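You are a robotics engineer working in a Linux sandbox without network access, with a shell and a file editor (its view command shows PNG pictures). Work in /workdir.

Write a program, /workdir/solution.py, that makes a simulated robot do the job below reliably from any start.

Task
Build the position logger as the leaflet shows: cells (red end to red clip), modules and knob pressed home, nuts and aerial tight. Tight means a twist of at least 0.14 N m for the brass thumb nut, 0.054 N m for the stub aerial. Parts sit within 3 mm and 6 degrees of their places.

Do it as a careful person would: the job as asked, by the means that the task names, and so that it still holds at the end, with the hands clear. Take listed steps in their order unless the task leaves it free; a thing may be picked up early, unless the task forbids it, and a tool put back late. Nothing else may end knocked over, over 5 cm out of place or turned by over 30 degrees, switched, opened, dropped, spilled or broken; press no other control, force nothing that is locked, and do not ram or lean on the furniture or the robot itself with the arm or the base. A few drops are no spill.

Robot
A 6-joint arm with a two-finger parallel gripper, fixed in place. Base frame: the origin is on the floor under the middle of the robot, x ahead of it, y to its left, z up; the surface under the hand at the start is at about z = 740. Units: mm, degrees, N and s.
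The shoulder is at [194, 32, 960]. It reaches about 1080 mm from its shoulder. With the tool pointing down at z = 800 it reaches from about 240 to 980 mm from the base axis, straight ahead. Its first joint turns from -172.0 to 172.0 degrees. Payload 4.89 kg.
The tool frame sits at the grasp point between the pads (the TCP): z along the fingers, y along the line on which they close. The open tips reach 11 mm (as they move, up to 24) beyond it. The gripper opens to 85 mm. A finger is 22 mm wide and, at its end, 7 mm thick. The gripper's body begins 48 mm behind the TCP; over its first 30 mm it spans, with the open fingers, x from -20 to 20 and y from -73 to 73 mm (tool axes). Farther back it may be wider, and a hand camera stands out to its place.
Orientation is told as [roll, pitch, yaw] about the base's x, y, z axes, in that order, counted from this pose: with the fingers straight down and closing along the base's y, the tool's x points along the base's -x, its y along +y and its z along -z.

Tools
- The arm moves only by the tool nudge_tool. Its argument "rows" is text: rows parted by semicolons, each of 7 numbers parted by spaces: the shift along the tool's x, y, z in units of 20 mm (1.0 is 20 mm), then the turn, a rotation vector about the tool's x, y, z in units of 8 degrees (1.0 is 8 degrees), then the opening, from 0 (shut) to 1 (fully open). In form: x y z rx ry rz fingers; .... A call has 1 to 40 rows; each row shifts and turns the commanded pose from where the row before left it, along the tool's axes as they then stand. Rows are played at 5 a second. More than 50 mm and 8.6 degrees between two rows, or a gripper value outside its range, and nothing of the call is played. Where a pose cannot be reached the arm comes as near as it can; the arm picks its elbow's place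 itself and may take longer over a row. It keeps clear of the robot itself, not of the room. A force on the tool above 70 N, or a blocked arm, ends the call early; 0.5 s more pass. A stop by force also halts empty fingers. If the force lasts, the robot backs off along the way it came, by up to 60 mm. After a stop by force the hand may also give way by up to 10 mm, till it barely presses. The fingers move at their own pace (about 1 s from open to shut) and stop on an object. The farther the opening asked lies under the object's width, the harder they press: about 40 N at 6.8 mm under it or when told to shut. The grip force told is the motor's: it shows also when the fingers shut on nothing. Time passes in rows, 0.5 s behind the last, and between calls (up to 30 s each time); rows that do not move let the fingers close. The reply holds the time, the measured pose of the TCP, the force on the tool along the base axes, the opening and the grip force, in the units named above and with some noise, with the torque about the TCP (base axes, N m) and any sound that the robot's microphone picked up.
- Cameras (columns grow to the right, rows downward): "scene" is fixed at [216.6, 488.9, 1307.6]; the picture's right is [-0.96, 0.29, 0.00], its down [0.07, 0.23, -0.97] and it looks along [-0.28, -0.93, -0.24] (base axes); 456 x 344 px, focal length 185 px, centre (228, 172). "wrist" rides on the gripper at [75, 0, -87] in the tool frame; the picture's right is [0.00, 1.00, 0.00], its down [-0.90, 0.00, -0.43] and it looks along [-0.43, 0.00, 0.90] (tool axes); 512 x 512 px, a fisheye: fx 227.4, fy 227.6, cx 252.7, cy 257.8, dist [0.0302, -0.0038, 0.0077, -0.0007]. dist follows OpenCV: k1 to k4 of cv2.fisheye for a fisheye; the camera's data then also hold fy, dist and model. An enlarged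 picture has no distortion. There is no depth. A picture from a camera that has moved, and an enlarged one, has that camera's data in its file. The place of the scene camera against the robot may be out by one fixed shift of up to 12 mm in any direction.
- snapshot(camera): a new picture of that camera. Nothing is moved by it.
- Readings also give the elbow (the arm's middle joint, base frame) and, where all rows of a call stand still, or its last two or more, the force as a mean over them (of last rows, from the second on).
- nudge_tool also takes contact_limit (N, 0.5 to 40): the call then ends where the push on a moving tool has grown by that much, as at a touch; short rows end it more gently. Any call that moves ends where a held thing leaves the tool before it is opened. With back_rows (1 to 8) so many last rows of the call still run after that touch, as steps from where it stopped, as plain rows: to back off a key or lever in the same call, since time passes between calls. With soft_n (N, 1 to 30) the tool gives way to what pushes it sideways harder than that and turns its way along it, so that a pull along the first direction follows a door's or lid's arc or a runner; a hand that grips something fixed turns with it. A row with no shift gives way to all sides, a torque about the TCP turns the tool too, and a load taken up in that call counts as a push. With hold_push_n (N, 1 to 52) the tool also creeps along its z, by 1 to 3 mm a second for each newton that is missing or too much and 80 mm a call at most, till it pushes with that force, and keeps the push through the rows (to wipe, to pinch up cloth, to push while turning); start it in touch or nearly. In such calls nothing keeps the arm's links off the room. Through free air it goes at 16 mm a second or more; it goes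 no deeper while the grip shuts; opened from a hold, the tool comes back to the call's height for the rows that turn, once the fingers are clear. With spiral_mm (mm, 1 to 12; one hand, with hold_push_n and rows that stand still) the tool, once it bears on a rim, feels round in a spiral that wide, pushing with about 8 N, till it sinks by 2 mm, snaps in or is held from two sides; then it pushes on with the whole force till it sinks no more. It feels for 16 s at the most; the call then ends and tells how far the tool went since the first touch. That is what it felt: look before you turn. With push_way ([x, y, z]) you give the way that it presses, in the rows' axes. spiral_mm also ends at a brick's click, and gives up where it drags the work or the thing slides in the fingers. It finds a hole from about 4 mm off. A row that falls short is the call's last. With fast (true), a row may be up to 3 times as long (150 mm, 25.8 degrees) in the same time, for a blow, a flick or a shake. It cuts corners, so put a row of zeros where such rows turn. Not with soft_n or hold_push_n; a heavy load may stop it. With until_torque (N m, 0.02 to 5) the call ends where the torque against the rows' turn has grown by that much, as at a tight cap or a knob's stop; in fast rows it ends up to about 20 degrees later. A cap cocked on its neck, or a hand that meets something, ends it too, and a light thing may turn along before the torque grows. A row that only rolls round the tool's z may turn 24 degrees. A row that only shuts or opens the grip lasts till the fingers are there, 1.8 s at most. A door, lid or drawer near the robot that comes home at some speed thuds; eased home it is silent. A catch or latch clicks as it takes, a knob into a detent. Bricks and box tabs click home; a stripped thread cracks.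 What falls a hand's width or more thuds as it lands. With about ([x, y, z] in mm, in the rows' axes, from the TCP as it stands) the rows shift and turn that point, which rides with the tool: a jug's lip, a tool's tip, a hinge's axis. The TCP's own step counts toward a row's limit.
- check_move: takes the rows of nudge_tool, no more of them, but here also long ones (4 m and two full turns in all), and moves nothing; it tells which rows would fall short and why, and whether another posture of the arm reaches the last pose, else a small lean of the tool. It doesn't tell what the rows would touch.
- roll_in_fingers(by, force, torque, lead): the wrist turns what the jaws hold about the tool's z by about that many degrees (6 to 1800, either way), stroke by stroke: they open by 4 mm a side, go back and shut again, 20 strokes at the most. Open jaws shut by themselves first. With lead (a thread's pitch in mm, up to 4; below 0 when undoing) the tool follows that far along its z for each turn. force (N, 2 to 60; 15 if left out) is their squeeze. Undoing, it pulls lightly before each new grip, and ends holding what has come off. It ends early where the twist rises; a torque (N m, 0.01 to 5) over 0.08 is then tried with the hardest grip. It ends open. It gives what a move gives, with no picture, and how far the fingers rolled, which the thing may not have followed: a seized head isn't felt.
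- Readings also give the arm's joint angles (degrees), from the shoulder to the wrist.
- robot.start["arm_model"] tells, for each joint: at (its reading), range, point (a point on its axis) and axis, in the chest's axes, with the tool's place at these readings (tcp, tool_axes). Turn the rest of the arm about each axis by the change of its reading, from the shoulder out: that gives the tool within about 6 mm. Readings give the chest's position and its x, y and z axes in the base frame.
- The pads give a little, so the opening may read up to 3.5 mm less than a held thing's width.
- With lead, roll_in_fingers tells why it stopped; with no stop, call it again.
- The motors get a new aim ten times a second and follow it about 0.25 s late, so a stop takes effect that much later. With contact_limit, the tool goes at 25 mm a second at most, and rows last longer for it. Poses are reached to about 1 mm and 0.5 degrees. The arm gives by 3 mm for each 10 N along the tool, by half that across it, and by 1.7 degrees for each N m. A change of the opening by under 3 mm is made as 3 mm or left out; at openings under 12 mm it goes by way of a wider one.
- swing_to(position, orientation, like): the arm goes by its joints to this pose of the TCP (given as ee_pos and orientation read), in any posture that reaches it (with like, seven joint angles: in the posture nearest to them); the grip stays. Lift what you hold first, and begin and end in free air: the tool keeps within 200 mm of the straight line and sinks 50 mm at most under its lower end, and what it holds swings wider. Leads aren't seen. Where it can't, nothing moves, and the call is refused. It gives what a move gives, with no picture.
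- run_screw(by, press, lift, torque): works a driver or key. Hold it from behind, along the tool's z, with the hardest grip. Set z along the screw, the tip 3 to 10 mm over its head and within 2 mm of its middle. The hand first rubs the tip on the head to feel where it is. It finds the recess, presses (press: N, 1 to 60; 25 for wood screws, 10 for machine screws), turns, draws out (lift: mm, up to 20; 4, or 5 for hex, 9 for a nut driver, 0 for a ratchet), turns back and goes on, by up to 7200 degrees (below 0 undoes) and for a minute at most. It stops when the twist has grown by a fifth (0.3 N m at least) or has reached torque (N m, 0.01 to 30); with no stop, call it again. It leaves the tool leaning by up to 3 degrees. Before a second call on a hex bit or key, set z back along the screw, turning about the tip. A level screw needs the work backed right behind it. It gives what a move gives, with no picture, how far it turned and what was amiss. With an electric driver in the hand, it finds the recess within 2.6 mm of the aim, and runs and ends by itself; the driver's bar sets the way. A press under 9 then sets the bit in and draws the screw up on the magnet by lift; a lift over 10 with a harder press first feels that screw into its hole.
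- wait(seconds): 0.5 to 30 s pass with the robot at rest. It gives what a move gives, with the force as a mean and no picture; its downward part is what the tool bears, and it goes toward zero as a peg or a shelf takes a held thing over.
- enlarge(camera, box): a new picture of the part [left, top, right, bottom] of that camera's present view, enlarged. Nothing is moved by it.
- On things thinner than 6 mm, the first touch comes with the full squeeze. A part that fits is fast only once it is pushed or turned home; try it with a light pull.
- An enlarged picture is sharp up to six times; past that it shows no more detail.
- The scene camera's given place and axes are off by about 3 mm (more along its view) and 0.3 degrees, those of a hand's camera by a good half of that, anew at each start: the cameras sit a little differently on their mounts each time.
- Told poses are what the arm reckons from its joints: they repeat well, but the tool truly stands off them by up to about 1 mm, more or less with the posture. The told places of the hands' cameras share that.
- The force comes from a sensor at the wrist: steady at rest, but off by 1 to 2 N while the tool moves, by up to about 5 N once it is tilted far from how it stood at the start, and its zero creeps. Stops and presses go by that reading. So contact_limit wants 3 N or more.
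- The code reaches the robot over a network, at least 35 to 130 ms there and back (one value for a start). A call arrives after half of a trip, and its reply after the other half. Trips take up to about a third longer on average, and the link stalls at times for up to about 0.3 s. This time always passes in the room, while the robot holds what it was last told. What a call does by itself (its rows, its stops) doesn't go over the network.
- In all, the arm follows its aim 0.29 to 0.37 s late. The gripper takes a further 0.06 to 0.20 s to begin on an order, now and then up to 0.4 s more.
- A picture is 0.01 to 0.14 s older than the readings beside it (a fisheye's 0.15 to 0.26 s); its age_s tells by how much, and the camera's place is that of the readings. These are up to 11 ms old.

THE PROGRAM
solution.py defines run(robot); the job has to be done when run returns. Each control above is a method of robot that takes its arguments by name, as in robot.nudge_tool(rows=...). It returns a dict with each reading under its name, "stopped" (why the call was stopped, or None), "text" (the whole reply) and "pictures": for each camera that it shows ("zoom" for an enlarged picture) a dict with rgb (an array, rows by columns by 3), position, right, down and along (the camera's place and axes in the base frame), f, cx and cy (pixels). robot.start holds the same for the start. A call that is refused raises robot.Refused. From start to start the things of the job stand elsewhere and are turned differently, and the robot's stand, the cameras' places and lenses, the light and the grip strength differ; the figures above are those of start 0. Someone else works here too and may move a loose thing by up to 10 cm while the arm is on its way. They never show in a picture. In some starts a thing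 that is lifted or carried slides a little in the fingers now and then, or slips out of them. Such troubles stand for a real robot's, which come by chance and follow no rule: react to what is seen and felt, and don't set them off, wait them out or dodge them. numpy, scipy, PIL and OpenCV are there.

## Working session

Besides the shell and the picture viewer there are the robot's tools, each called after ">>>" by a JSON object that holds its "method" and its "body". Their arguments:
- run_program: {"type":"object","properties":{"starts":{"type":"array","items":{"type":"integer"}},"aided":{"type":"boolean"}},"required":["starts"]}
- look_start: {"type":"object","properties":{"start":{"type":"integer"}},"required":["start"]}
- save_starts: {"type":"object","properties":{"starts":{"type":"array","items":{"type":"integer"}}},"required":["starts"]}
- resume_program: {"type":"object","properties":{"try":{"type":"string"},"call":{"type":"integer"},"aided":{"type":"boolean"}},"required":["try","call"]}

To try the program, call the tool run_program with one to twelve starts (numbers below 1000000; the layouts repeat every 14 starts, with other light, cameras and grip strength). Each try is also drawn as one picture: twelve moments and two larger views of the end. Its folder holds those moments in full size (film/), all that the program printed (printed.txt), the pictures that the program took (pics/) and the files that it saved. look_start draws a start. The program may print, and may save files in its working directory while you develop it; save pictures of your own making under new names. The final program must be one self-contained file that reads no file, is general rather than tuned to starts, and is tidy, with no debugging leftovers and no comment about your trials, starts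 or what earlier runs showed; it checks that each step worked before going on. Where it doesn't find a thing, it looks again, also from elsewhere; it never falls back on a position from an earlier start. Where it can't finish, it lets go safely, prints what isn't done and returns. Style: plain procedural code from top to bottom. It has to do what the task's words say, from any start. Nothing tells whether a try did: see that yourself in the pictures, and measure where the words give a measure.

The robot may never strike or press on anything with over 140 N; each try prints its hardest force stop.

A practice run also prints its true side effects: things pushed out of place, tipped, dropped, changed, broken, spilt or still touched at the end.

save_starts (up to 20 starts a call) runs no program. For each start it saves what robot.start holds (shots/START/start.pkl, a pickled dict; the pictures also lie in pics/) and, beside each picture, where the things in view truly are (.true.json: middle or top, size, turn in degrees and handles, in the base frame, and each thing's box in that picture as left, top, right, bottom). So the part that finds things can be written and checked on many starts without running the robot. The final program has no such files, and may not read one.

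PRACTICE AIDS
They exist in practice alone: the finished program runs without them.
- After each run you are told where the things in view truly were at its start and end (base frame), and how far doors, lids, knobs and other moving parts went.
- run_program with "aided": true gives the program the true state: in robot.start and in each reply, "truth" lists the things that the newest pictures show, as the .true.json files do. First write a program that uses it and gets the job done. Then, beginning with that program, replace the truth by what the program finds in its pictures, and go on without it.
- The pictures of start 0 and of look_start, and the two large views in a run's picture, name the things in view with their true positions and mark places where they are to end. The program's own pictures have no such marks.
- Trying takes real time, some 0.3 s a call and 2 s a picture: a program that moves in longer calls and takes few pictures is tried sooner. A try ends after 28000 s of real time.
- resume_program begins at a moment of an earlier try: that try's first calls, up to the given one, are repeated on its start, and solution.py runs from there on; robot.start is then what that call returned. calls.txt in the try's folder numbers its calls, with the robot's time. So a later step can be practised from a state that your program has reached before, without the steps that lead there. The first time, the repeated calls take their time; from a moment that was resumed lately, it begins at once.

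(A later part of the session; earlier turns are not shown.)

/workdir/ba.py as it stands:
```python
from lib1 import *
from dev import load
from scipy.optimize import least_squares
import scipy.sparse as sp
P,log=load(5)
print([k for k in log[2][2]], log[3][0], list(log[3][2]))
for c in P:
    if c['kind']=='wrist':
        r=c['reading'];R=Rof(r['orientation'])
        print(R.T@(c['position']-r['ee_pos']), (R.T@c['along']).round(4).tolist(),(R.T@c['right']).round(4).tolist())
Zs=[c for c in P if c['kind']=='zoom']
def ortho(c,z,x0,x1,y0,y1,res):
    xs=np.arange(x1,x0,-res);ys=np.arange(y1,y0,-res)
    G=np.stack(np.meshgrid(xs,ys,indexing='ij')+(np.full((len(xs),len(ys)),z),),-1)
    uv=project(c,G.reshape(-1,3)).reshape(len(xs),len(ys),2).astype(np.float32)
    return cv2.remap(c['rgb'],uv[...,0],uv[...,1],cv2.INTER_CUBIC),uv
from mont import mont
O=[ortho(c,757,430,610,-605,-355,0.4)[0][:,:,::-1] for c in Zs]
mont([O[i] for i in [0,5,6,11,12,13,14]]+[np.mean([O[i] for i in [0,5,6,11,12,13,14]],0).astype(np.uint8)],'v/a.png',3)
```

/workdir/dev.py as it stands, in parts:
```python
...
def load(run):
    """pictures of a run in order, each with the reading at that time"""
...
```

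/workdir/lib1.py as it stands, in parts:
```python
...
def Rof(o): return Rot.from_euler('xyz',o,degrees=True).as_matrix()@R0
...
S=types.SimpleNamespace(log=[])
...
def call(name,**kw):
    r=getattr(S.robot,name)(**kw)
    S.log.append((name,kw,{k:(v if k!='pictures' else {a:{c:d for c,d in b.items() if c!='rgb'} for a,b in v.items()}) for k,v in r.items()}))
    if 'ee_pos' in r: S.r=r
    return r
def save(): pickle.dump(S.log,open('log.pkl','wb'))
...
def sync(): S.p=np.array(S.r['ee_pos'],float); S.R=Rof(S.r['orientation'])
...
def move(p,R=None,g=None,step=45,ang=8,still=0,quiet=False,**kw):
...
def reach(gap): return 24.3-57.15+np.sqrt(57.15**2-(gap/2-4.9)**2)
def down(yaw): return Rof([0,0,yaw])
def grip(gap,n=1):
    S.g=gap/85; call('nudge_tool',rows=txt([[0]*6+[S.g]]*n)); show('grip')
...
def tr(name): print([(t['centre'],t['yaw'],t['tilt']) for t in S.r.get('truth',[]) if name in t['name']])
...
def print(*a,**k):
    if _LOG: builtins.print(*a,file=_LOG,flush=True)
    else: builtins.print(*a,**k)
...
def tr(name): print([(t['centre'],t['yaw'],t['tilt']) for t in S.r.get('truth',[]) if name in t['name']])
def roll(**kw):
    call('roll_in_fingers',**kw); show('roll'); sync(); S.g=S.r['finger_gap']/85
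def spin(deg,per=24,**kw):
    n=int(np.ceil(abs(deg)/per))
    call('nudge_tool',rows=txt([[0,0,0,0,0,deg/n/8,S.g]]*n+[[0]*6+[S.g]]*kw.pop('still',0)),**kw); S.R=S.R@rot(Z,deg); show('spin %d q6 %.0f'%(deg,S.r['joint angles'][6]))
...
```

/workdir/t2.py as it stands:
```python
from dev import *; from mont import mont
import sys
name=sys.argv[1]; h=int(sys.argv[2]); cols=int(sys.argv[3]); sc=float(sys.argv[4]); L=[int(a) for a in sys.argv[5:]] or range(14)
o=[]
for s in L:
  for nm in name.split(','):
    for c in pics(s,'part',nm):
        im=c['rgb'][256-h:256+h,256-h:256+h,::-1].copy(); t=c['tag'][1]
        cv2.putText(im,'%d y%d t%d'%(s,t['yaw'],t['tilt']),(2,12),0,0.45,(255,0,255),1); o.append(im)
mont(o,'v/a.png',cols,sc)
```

View /workdir/v/a.png

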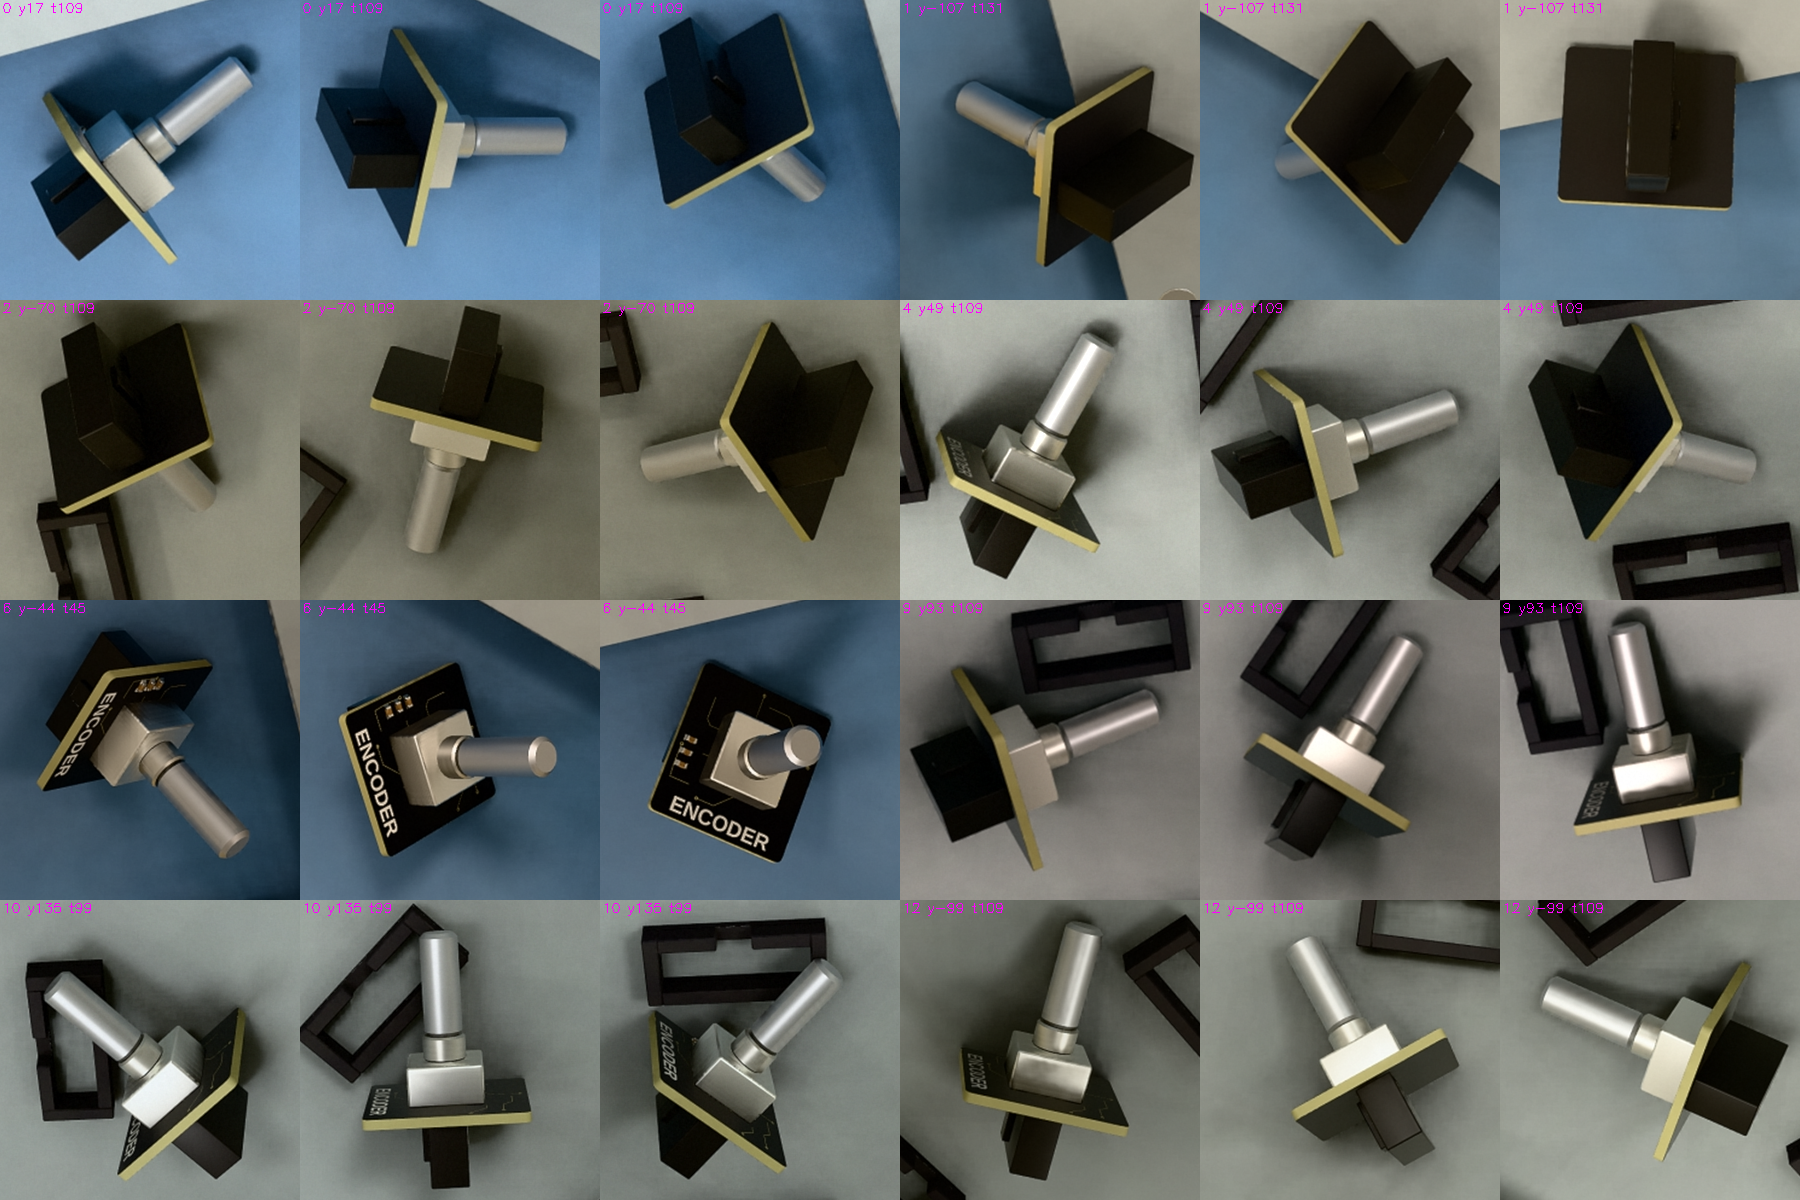

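```bash
cd /workdir; python3 t2.py controller,screen,charger 170 9 0.62 2 3 5 7 12
```

```text
(no output)
```

View /workdir/v/a.png

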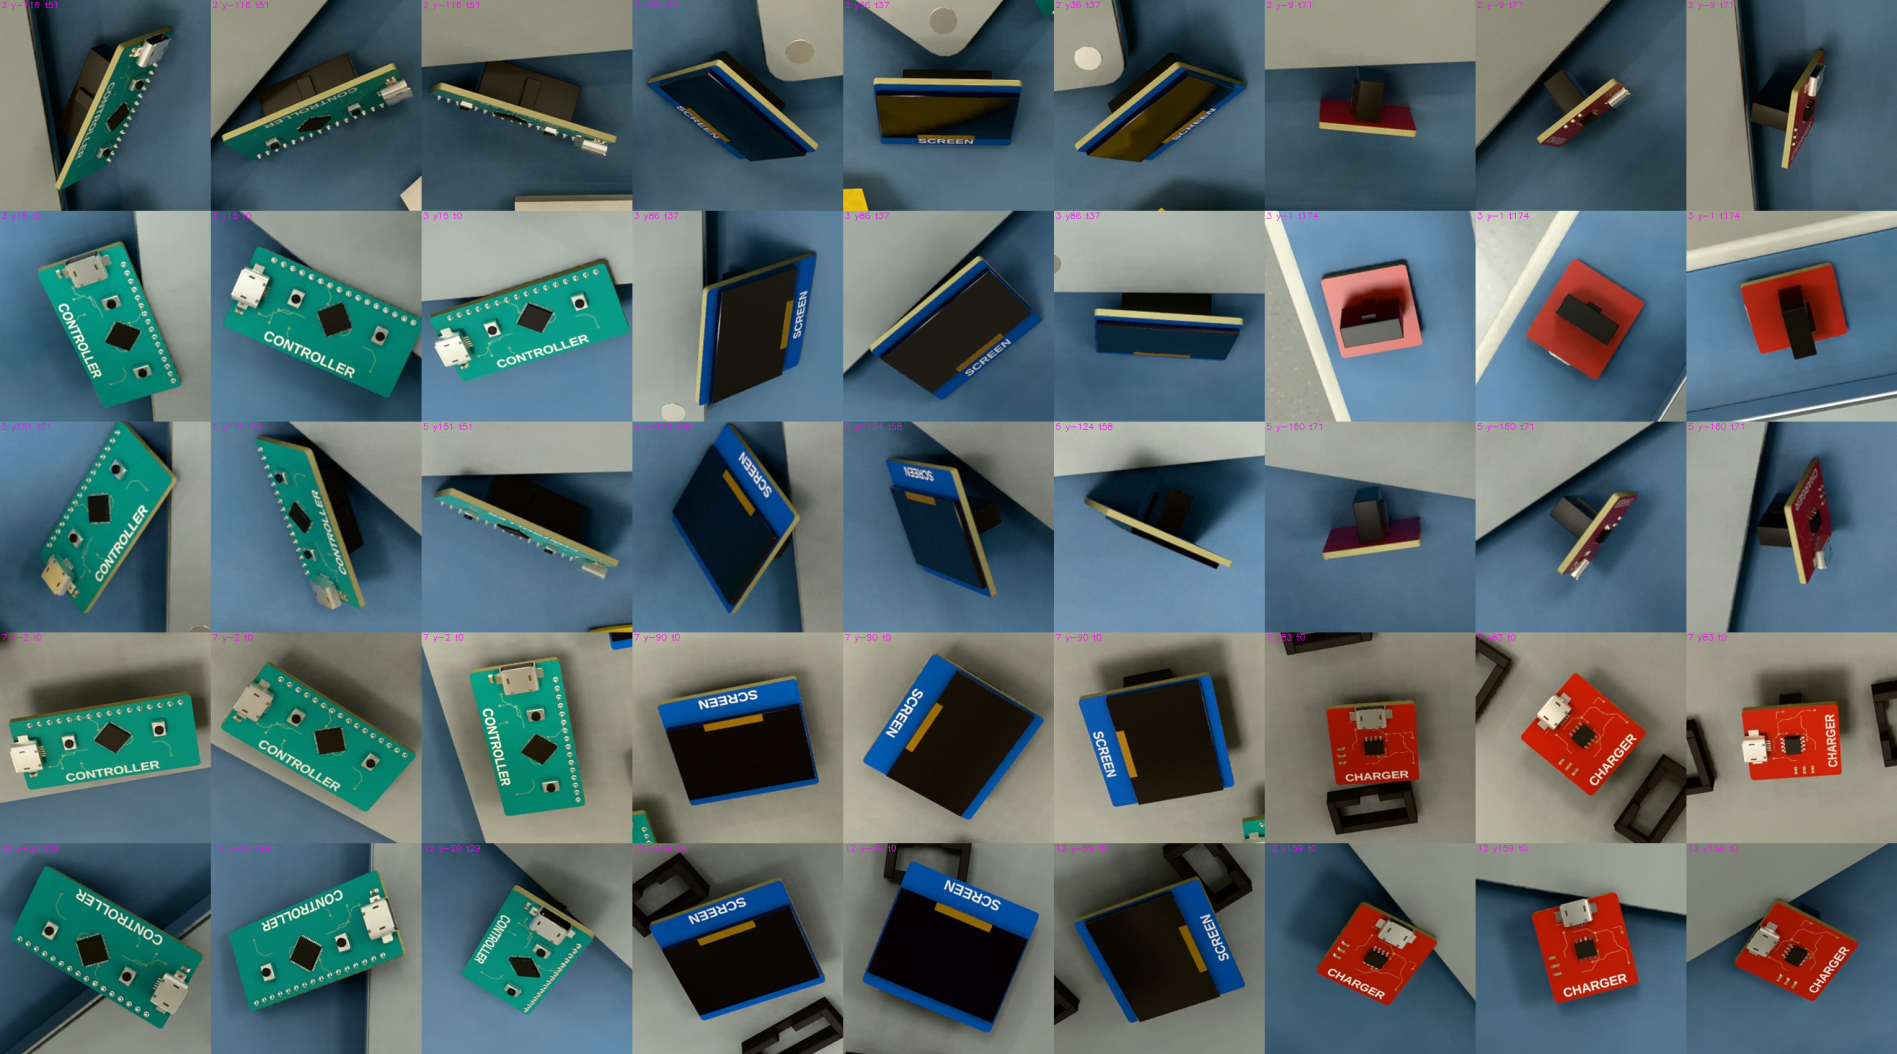

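```bash
cd /workdir; python3 t2.py radio,receiver,compass 125 9 0.8 1 4 9 13 ; cp v/a.png v/b.png
```

```text
(no output)
```

View /workdir/v/b.png

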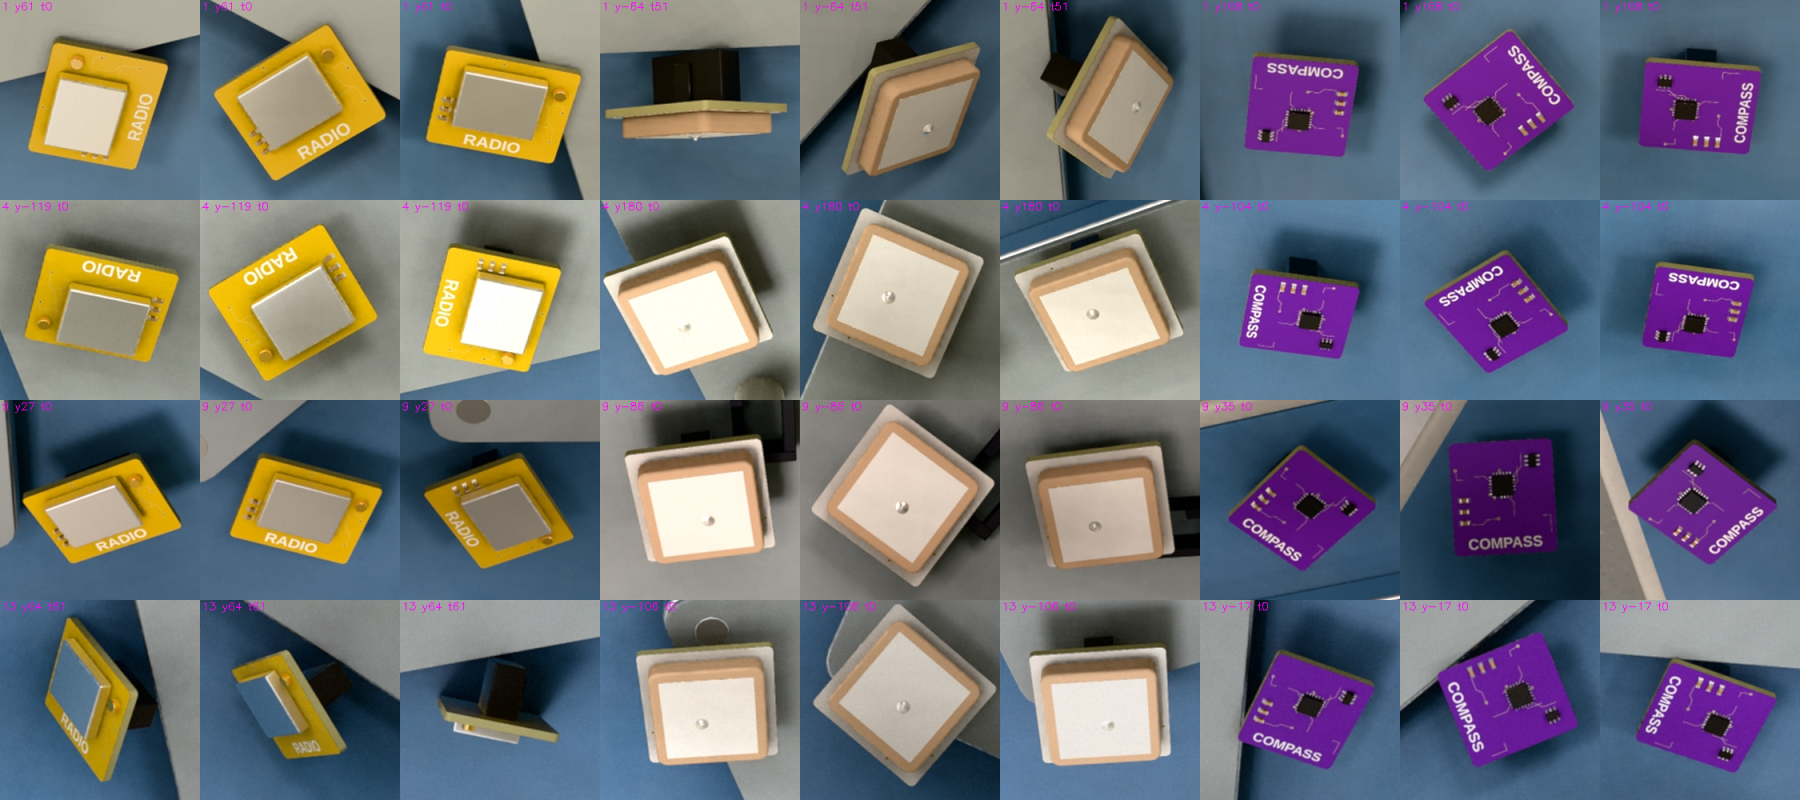

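```bash
cd /workdir; python3 t2.py nut,pillar 100 12 0.75 1 9 12; python3 t2.py knob,aerial,cell 230 12 0.33 1 8 13 ; cp v/a.png v/b.png; python3 t2.py nut,pillar 100 12 0.75 1 9 12; python3 - <<'E'
import cv2,numpy as np
a=cv2.imread('/workdir/v/a.png');b=cv2.imread('/workdir/v/b.png');w=min(a.shape[1],b.shape[1]);cv2.imwrite('/workdir/v/a.png',np.vstack([a[:,:w],b[:,:w]]))
E
```

```text
(no output)
```

View /workdir/v/a.png

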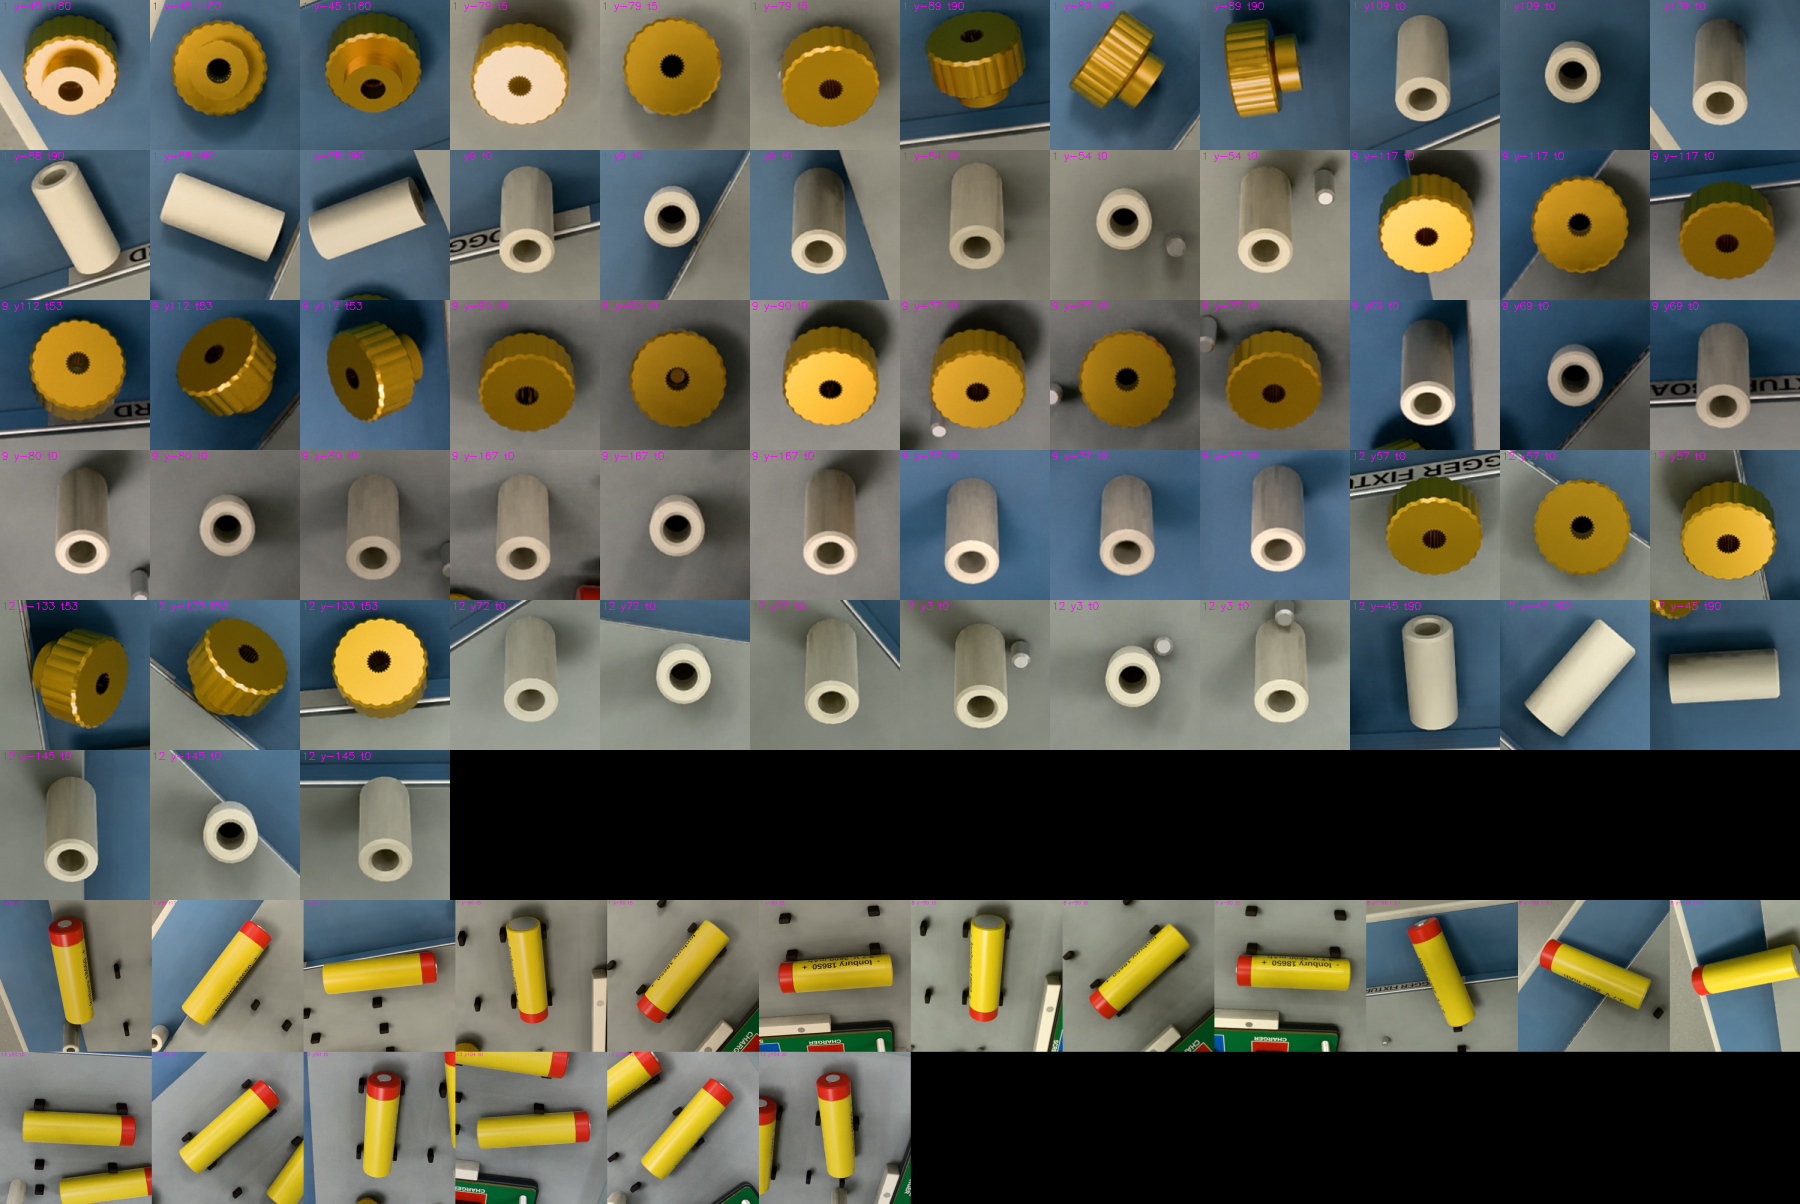

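```bash
cd /workdir; tail -3 runs/010_start0/calls.txt | cut -c1-200; cat lib1.py > solution.py; cat >> solution.py <<'E'
def B(u,v,z): return np.array([550+v,-510-u,z])
def run(robot):
    S.robot=robot; call('wait',seconds=0.5); sync(); S.g=30/85
    move(S.p+[0,0,70],step=20)
    p=np.array([491,-414,793+reach(19)])
    move(p+[0,0,60],down(-40)); move(p,step=15,still=1); tr('nut')
    for k in range(3):
        roll(by=1800,lead=0.8,torque=0.22); tr('nut')
        if S.r['stopped']: break
    grip(0)
    for k in range(25):
        spin(3,still=2)
        if abs(S.r['ft_torque'][2])>0.7: break
    tr('nut'); grip(30)
    save()
E
python3 - <<'E'
import pickle
for s in (0,4,12):
    P=pickle.load(open(f'/workdir/v/d{s}.pkl','rb'))
    import glob
    log=pickle.load(open(glob.glob(f'/workdir/runs/012_start{s}')[0]+'/log.pkl','rb'))
    seen={}
    for e in log:
        for t in e[2].get('truth',[]): seen[t['name']]=t
    for k,t in seen.items():
        if s==0 or 'leaf' in k: print({a:b for a,b in t.items() if a not in('box','boxes')})
E
```

```text
184 330.6 s roll_in_fingers
185 375.8 s roll_in_fingers
186 375.8 s enlarge
{'name': 'white pillar', 'centre': [469.0, -718.0, 762.0], 'size': [10.0, 10.0, 24.0], 'yaw': -96.0, 'tilt': 0, 'foot_top_z': [750.0, 774.0]}
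{'name': 'clear cover', 'centre': [495.0, -295.0, 774.0], 'size': [210.0, 140.0, 25.0], 'yaw': 0.0, 'tilt': 0, 'foot_top_z': [762.0, 787.0]}
{'name': 'yellow lithium cell', 'centre': [366.0, -371.0, 759.0], 'size': [65.0, 18.0, 18.0], 'yaw': -95.0, 'tilt': 0, 'foot_top_z': [750.0, 768.0]}
{'name': 'controller module', 'centre': [423.0, -850.0, 748.0], 'size': [47.0, 22.0, 15.0], 'yaw': 93.0, 'tilt': 0, 'foot_top_z': [740.0, 755.0]}
{'name': 'compass module', 'centre': [590.0, -646.0, 757.0], 'size': [20.0, 22.0, 13.0], 'yaw': 101.0, 'tilt': 0, 'foot_top_z': [750.0, 763.0]}
{'name': 'radio module', 'centre': [552.0, -815.0, 757.0], 'size': [26.0, 22.0, 15.0], 'yaw': 127.0, 'tilt': 0, 'foot_top_z': [750.0, 765.0]}
{'name': 'charger module', 'centre': [636.0, -669.0, 757.0], 'size': [22.0, 24.0, 15.0], 'yaw': -116.0, 'tilt': 0, 'foot_top_z': [750.0, 765.0]}
{'name': 'screen module', 'centre': [499.0, -764.0, 757.0], 'size': [35.0, 33.0, 14.0], 'yaw': -149.0, 'tilt': 0, 'foot_top_z': [750.0, 764.0]}
{'name': 'encoder module', 'centre': [504.0, -842.0, 749.0], 'size': [24.0, 26.0, 39.0], 'yaw': 17.0, 'tilt': 109, 'foot_top_z': [731.0, 767.0]}
{'name': 'brass thumb nut', 'centre': [354.0, -839.0, 750.0], 'size': [19.0, 19.0, 14.0], 'yaw': 0.0, 'tilt': 90, 'foot_top_z': [736.0, 763.0]}
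{'name': 'receiver module', 'centre': [509.0, -674.0, 758.0], 'size': [26.0, 26.0, 16.0], 'yaw': -11.0, 'tilt': 0, 'foot_top_z': [750.0, 766.0]}
```

>>> {"method": "resume_program", "body": {"try": "runs/010_start0", "call": 186, "aided": true}}

```text
start 0: the program ran to its end; ended at 441 s after 32 calls; force stops 0; side effects: none; picture: runs/013_start0/film.png
truly, at the start (base frame, mm): white pillar middle [459.0, -579.0, 762.0], turned 53.0 degrees; white pillar middle [406.0, -520.0, 762.0], turned 140.0 degrees; white pillar middle [347.0, -558.0, 762.0], turned -159.0 degrees; white pillar middle [469.0, -718.0, 762.0], turned -96.0 degrees; clear cover middle [495.0, -295.0, 774.0], turned 0.0 degrees; yellow lithium cell middle [434.0, -440.0, 759.0], turned -90.0 degrees; yellow lithium cell middle [366.0, -371.0, 759.0], turned -95.0 degrees; controller module middle [423.0, -850.0, 748.0], turned 93.0 degrees; compass module middle [590.0, -646.0, 757.0], turned 101.0 degrees; radio module middle [552.0, -815.0, 757.0], turned 127.0 degrees; charger module middle [636.0, -669.0, 757.0], turned -116.0 degrees; screen module middle [499.0, -764.0, 757.0], turned -149.0 degrees; encoder module middle [504.0, -842.0, 749.0], turned 17.0 degrees; brass thumb nut middle [351.0, -458.0, 757.0], turned 123.0 degrees; brass thumb nut middle [395.0, -485.0, 757.0], turned -178.0 degrees; brass thumb nut middle [397.0, -575.0, 757.0], turned -50.0 degrees
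truly, at the end (base frame, mm): white pillar middle [492.0, -414.0, 772.0], turned 46.0 degrees; white pillar middle [610.0, -605.0, 772.0], turned -92.0 degrees; white pillar middle [611.0, -415.0, 772.0], turned -124.0 degrees; clear cover middle [550.0, -510.0, 796.0], turned -91.0 degrees; yellow lithium cell middle [434.0, -440.0, 759.0], turned -90.0 degrees; yellow lithium cell middle [364.0, -371.0, 759.0], turned -95.0 degrees; compass module middle [590.0, -646.0, 757.0], turned 101.0 degrees; receiver module middle [509.0, -674.0, 758.0], turned -11.0 degrees; radio module middle [552.0, -815.0, 757.0], turned 127.0 degrees; charger module middle [636.0, -669.0, 757.0], turned -116.0 degrees; brass thumb nut middle [491.0, -414.0, 793.0], turned 97.0 degrees; brass thumb nut middle [395.0, -485.0, 757.0], turned -178.0 degrees; brass thumb nut middle [354.0, -839.0, 750.0], turned 0.0 degrees; stub aerial middle [553.0, -602.0, 817.0], turned -86.0 degrees; logger fixture board middle [495.0, -510.0, 751.0], turned -90.0 degrees; logger chassis middle [550.0, -509.0, 772.0], turned -91.0 degrees
```

```bash
cd /workdir; cut -c1-330 runs/013*/out.txt; python3 - <<'E'
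import pickle,glob
for s in (4,8,12):
    log=pickle.load(open(glob.glob(f'/workdir/runs/012_start{s}')[0]+'/log.pkl','rb'))
    seen={}
    for e in log:
        for t in e[2].get('truth',[]): seen[t['name']]=t
    for k,t in seen.items():
        if 'logger' in k or 'knob' in k or 'aer' in k: print({a:b for a,b in t.items() if a not in('box','boxes')})
E
```

```text
[ 554.1 -603.   887.1] t 378.3 p [554.1, -602.8, 887.1] [0.5, -0.7, -35.1] F [0.4, 0.6, -0.8] T [-0.07, 0.07, -0.02] gap 30.4 0.1  []
[ 491.  -414.   877.1] t 380.0 p [489.6, -413.7, 877.5] [-0.1, -0.3, -39.8] F [-0.6, 0.4, -0.4] T [-0.03, -0.09, -0.01] gap 30.4 0.1  []
[ 491.  -414.   817.1] t 381.7 p [489.9, -414.1, 817.4] [0.0, -0.1, -39.8] F [-0.1, 0.4, 0.1] T [-0.05, 0.0, 0.0] gap 30.4 0.1  []
[([491.0, -414.0, 794.0], -57.0, 0), ([395.0, -485.0, 757.0], -178.0, 0)]
roll t 407.0 p [490.8, -414.5, 817.3] [0.2, -0.1, -64.0] F [-0.5, 0.5, -0.2] T [-0.06, -0.07, -0.01] gap 31.2 0.1 the twist at the wrist rose to the torque asked for ['fingers rolled: 192.0', 'strokes: 4', 'stopped: the twist at the wrist rose to the torque asked for']
[([491.0, -414.0, 793.0], 115.0, 0), ([395.0, -485.0, 757.0], -178.0, 0)]
grip t 408.4 p [490.8, -414.5, 817.4] [0.2, -0.1, -64.0] F [-0.4, 1.0, 0.2] T [-0.11, 0.02, 0.02] gap 19.2 39.9  []
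spin 3 q6 10 t 409.7 p [490.8, -414.4, 817.3] [0.1, -0.1, -66.5] F [-0.5, -0.2, -0.5] T [-0.1, -0.02, 0.26] gap 19.2 39.9  []
spin 3 q6 12 t 410.9 p [490.8, -414.4, 817.3] [0.1, -0.2, -69.2] F [-1.7, 1.2, 0.4] T [-0.15, -0.18, 0.27] gap 19.2 39.6  []
spin 3 q6 15 t 412.2 p [490.8, -414.4, 817.3] [0.1, -0.2, -72.2] F [0.9, -0.1, -0.3] T [-0.07, 0.05, 0.35] gap 19.2 39.4  []
spin 3 q6 18 t 413.5 p [490.9, -414.4, 817.3] [0.1, -0.2, -75.4] F [-0.5, 1.2, 0.7] T [-0.02, 0.08, 0.31] gap 19.2 40.3  []
spin 3 q6 21 t 414.7 p [490.9, -414.4, 817.3] [0.1, -0.2, -78.2] F [-1.0, 0.8, 0.4] T [-0.01, -0.1, 0.3] gap 19.2 39.8  []
spin 3 q6 24 t 416.0 p [490.9, -414.3, 817.3] [0.1, -0.2, -81.3] F [-0.1, 0.0, -0.6] T [0.05, 0.08, 0.34] gap 19.6 39.9  []
spin 3 q6 27 t 417.3 p [491.0, -414.2, 817.3] [0.1, -0.2, -84.2] F [-0.6, 1.2, 0.4] T [0.0, -0.03, 0.37] gap 19.6 39.8  []
spin 3 q6 30 t 418.5 p [491.0, -414.2, 817.3] [0.1, -0.2, -87.3] F [-0.7, 0.8, 0.7] T [0.05, 0.07, 0.29] gap 19.6 39.3  []
spin 3 q6 34 t 419.8 p [491.0, -414.2, 817.3] [0.1, -0.2, -90.4] F [-0.4, 0.2, -0.5] T [-0.19, -0.13, 0.34] gap 19.9 40.0  []
spin 3 q6 36 t 421.0 p [491.1, -414.1, 817.3] [0.1, -0.2, -93.3] F [-0.1, -0.6, -0.6] T [0.0, 0.01, 0.34] gap 19.9 39.8  []
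spin 3 q6 39 t 422.3 p [491.1, -414.1, 817.2] [0.1, -0.2, -96.1] F [-0.7, 1.1, -0.3] T [-0.09, -0.02, 0.23] gap 20.3 39.9  []
spin 3 q6 42 t 423.6 p [491.1, -414.1, 817.2] [0.1, -0.2, -99.3] F [-1.0, 0.4, 1.0] T [0.01, 0.04, 0.24] gap 20.3 39.8  []
spin 3 q6 46 t 424.8 p [491.1, -414.1, 817.2] [0.1, -0.2, -102.3] F [-0.5, 1.3, -0.1] T [-0.14, -0.01, 0.21] gap 20.3 39.4  []
spin 3 q6 49 t 426.1 p [491.1, -414.1, 817.2] [0.1, -0.2, -105.3] F [-0.6, 1.2, 0.4] T [-0.07, -0.1, 0.14] gap 20.3 39.7  []
spin 3 q6 52 t 427.3 p [491.1, -414.1, 817.2] [0.1, -0.2, -108.5] F [-0.6, 0.1, 0.3] T [0.07, -0.03, 0.14] gap 20.3 39.8  []
spin 3 q6 55 t 428.6 p [491.1, -414.0, 817.2] [0.1, -0.2, -111.6] F [0.0, -0.3, -0.9] T [0.0, -0.03, 0.09] gap 20.3 40.2  []
spin 3 q6 58 t 429.9 p [491.1, -414.0, 817.2] [0.1, -0.2, -114.6] F [-0.7, 0.6, 0.4] T [0.02, -0.08, 0.03] gap 19.9 39.7  []
spin 3 q6 61 t 431.1 p [491.1, -414.0, 817.2] [0.1, -0.2, -117.8] F [-0.3, -0.3, -0.2] T [0.0, 0.0, 0.01] gap 19.9 39.9  []
spin 3 q6 64 t 432.4 p [491.1, -414.0, 817.2] [0.1, -0.2, -120.6] F [-0.1, 0.2, -0.5] T [0.03, 0.09, -0.04] gap 19.6 39.7  []
spin 3 q6 67 t 433.6 p [491.1, -414.0, 817.2] [0.1, -0.2, -123.8] F [-0.4, 0.4, 0.3] T [0.01, -0.01, 0.0] gap 19.2 40.1  []
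spin 3 q6 70 t 434.9 p [491.1, -414.0, 817.2] [0.1, -0.2, -126.5] F [-0.1, 0.1, 0.1] T [-0.03, -0.07, 0.21] gap 18.8 40.3  []
spin 3 q6 72 t 436.1 p [491.1, -414.0, 817.2] [0.1, -0.1, -129.2] F [0.7, 3.4, 0.3] T [-0.11, 0.01, 0.34] gap 19.2 39.6  []
spin 3 q6 75 t 437.4 p [491.1, -414.1, 817.2] [0.1, -0.1, -132.2] F [0.4, -0.3, -0.5] T [-0.06, 0.0, 0.36] gap 19.6 39.7  []
spin 3 q6 78 t 438.7 p [491.1, -414.0, 817.1] [0.1, -0.1, -135.0] F [0.0, 0.4, -0.8] T [0.06, 0.05, 0.33] gap 19.9 39.8  []
spin 3 q6 81 t 439.9 p [490.8, -414.3, 817.1] [0.0, -0.1, -138.1] F [-0.6, 0.3, 0.2] T [0.15, 0.13, 0.32] gap 19.9 39.9  []
[([491.0, -414.0, 793.0], 97.0, 0), ([395.0, -485.0, 757.0], -178.0, 0)]
grip t 441.2 p [490.8, -414.4, 817.3] [0.1, 0.2, -138.7] F [0.1, 0.4, -0.5] T [-0.05, 0.03, 0.0] gap 30.0 0.1  []
```

```bash
cd /workdir
cat > t3.py <<'E'
from dev import *; from lib1 import *
for s in (0,5,12):
    P=pickle.load(open(f'v/d{s}.pkl','rb'))
    D=[];
    for c in P:
        R=Rof(c['ori']); A=np.array([c['right'],c['down'],c['along']])
        D.append(np.r_[R.T@(c['position']-c['ee']),Rot.from_matrix(A@R@np.array([[0,1,0],[-.903,0,-.43],[-.43,0,.903]]).T).as_rotvec(degrees=True),c['position']-c['ee'],R.ravel()])
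    D=np.array(D); print(s,D[:,:6].mean(0),D[:,:6].std(0))
    M=np.concatenate([np.c_[d[9:].reshape(3,3),np.eye(3)] for d in D]); x=np.linalg.lstsq(M,D[:,6:9].ravel(),rcond=None)[0]; r=(M@x-D[:,6:9].ravel()).reshape(-1,3); print(x,r.std(0))
    if s==0: print(np.c_[r[:22],[c['ee'] for c in P[:22]],[c['ori'] for c in P[:22]]])
log=pickle.load(open('runs/012_start0/log.pkl','rb')); print([ (e[0],list(e[2])) for e in log[:3]])
E
python3 t3.py; cat ba3.py | head -50
```

```text
0 [ 74.79  -0.03 -86.73   0.05   0.08  -0.03] [0.22 0.32 0.16 0.06 0.05 0.03]
[ 75.09  -0.   -87.33   0.29  -0.29  -0.62] [0.16 0.16 0.14]
[[  -0.23   -0.29   -0.07  469.5  -509.8  1017.7     0.     10.5    -0.1 ]
 [  -0.13   -0.19   -0.07  469.5  -509.8  1017.7     0.     10.5    -0.1 ]
 [   0.21   -0.19   -0.12  565.5  -510.1   918.7     0.     25.6    -0.2 ]
 [  -0.09    0.16   -0.1   527.6  -471.1   917.3    -0.1     0.3   -80.1 ]
 [  -0.26   -0.19   -0.11  527.5  -549.6   917.     -0.1     0.6    79.9 ]
 [   0.02    0.27   -0.08  468.9  -509.8   907.8    -0.1    -9.5    -0.2 ]
 [   0.22   -0.3    -0.07  533.   -509.5   922.2     0.1    15.3   150.2 ]
 [  -0.3     0.05    0.14  342.7  -290.4   931.6    -0.1    13.3    -0.1 ]
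 [   0.1     0.05   -0.16  342.6  -430.6   931.3    -0.1    13.3    -0.1 ]
 [   0.3     0.15    0.34  342.8  -570.5   931.5    -0.1    13.3    -0.1 ]
 [  -0.3     0.25    0.24  342.4  -710.3   931.7    -0.1    13.3    -0.1 ]
 [  -0.15   -0.34   -0.21  311.1  -850.3   927.8    -0.1     3.3     0.  ]
 [  -0.13    0.17   -0.17  401.8  -850.3   912.2     0.    -11.6    -0.1 ]
 [   0.     -0.04   -0.06  477.1  -710.8   932.4    -0.1    13.3     0.  ]
 [   0.      0.16    0.14  477.9  -570.2   931.5    -0.1    13.3     0.  ]
 [  -0.3    -0.14    0.04  477.3  -430.3   931.4    -0.1    13.3     0.  ]
 [   0.      0.06   -0.26  477.5  -290.3   931.4    -0.1    13.3     0.  ]
 [   0.1     0.36    0.24  612.5  -289.9   931.6    -0.1    13.3     0.  ]
 [   0.08   -0.04    0.03  612.6  -430.6   931.4    -0.1    13.4     0.  ]
 [   0.08    0.06    0.23  612.2  -569.5   931.6    -0.1    13.4     0.  ]
 [   0.13   -0.09   -0.15  581.3  -710.6   928.3    -0.2     3.6     0.  ]
 [   0.19   -0.17    0.06  527.5  -824.8   904.5     0.    -16.4   -15.  ]]
5 [ 75.46   0.12 -86.73   0.01  -0.07   0.09] [0.25 0.28 0.17 0.03 0.04 0.04]
[ 75.24  -0.04 -87.39  -0.19   0.34  -0.66] [0.16 0.16 0.17]
12 [ 75.    -0.23 -86.82   0.03  -0.05   0.  ] [0.27 0.18 0.15 0.04 0.03 0.03]
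[ 75.07   0.01 -87.33   0.28  -0.1   -0.53] [0.18 0.15 0.15]
[('nudge_tool', ['stopped', 'text', 'time', 'ee_pos', 'orientation', 'ft_force', 'mean force', 'ft_torque', 'finger_gap', 'gripper_force', 'joint angles', 'elbow', "joints allow a turn about the tool's z of", 'chest position', 'chest axes', 'truth', 'pictures']), ('enlarge', ['stopped', 'text', '0.53 times; it has an f, cx and cy of its own', 'truth', 'pictures']), ('snapshot', ['stopped', 'text', 'taken', 'truth', 'pictures'])]
exec(open('ba.py').read().split("from mont")[0].replace("print(","(lambda *a:0)("))
for c in Zs:
    R=np.stack([c['right'],c['down'],c['along']],1); c['position']=c['position']+R@[0.09,0.2,-1.28]
ZB=758.83
res=0.1
acc=0;w=0
for i in [1,2,3,4,7,8,9,10]:
    im,uv=ortho(Zs[i],ZB,430,600,-580,-340,res)
    m=((uv>3)&(uv<508)).all(-1)&(im.max(-1)>0)
    acc=acc+im*m[...,None].astype(float);w=w+m
im=(acc/np.maximum(w,1)[...,None]).astype(np.uint8)
cv2.imwrite('v/board_ortho.png',im[:,:,::-1])
g=im.min(-1).astype(float)
def ridge(prof,x0):
    k=int(np.argmax(prof)); a=prof[max(0,k-8):k+9]; b=a-(a.max()+max(a[0],a[-1]))/2; b=np.maximum(b,0); return x0+max(0,k-8)+(b*np.arange(len(b))).sum()/b.sum()
# rough rectangles from the 0.4 mm picture (col0,col1,row0,row1) origin x=610,y=-355
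for n,(c0,c1,r0,r1) in dict(controller=(52,175,241,304),compass=(206,265,241,304),receiver=(284,359,236,309),radio=(378,453,241,304),charger=(82,146,360,429),screen=(192,289,349,439),encoder=(340,409,357,431)).items():
    C0,C1=[int(c*4+150) for c in (c0,c1)];R0_,R1=[int(r*4-100) for r in (r0,r1)]
    l=ridge(g[R0_+15:R1-15,C0-15:C0+15].mean(0),C0-15);r=ridge(g[R0_+15:R1-15,C1-15:C1+15].mean(0),C1-15)
    t=ridge(g[R0_-15:R0_+15,C0+15:C1-15].mean(1),R0_-15);b=ridge(g[R1-15:R1+12,C0+15:C1-15].mean(1),R1-15)
    print(n,'y',round(-340-(l+r)/2*res,2),'x',round(600-(t+b)/2*res,2),'size',round((r-l)*res,2),round((b-t)*res,2))
cv2.imwrite('v/a.png',cv2.resize(im[:,:,::-1],None,fx=.6,fy=.6,interpolation=cv2.INTER_AREA))
```

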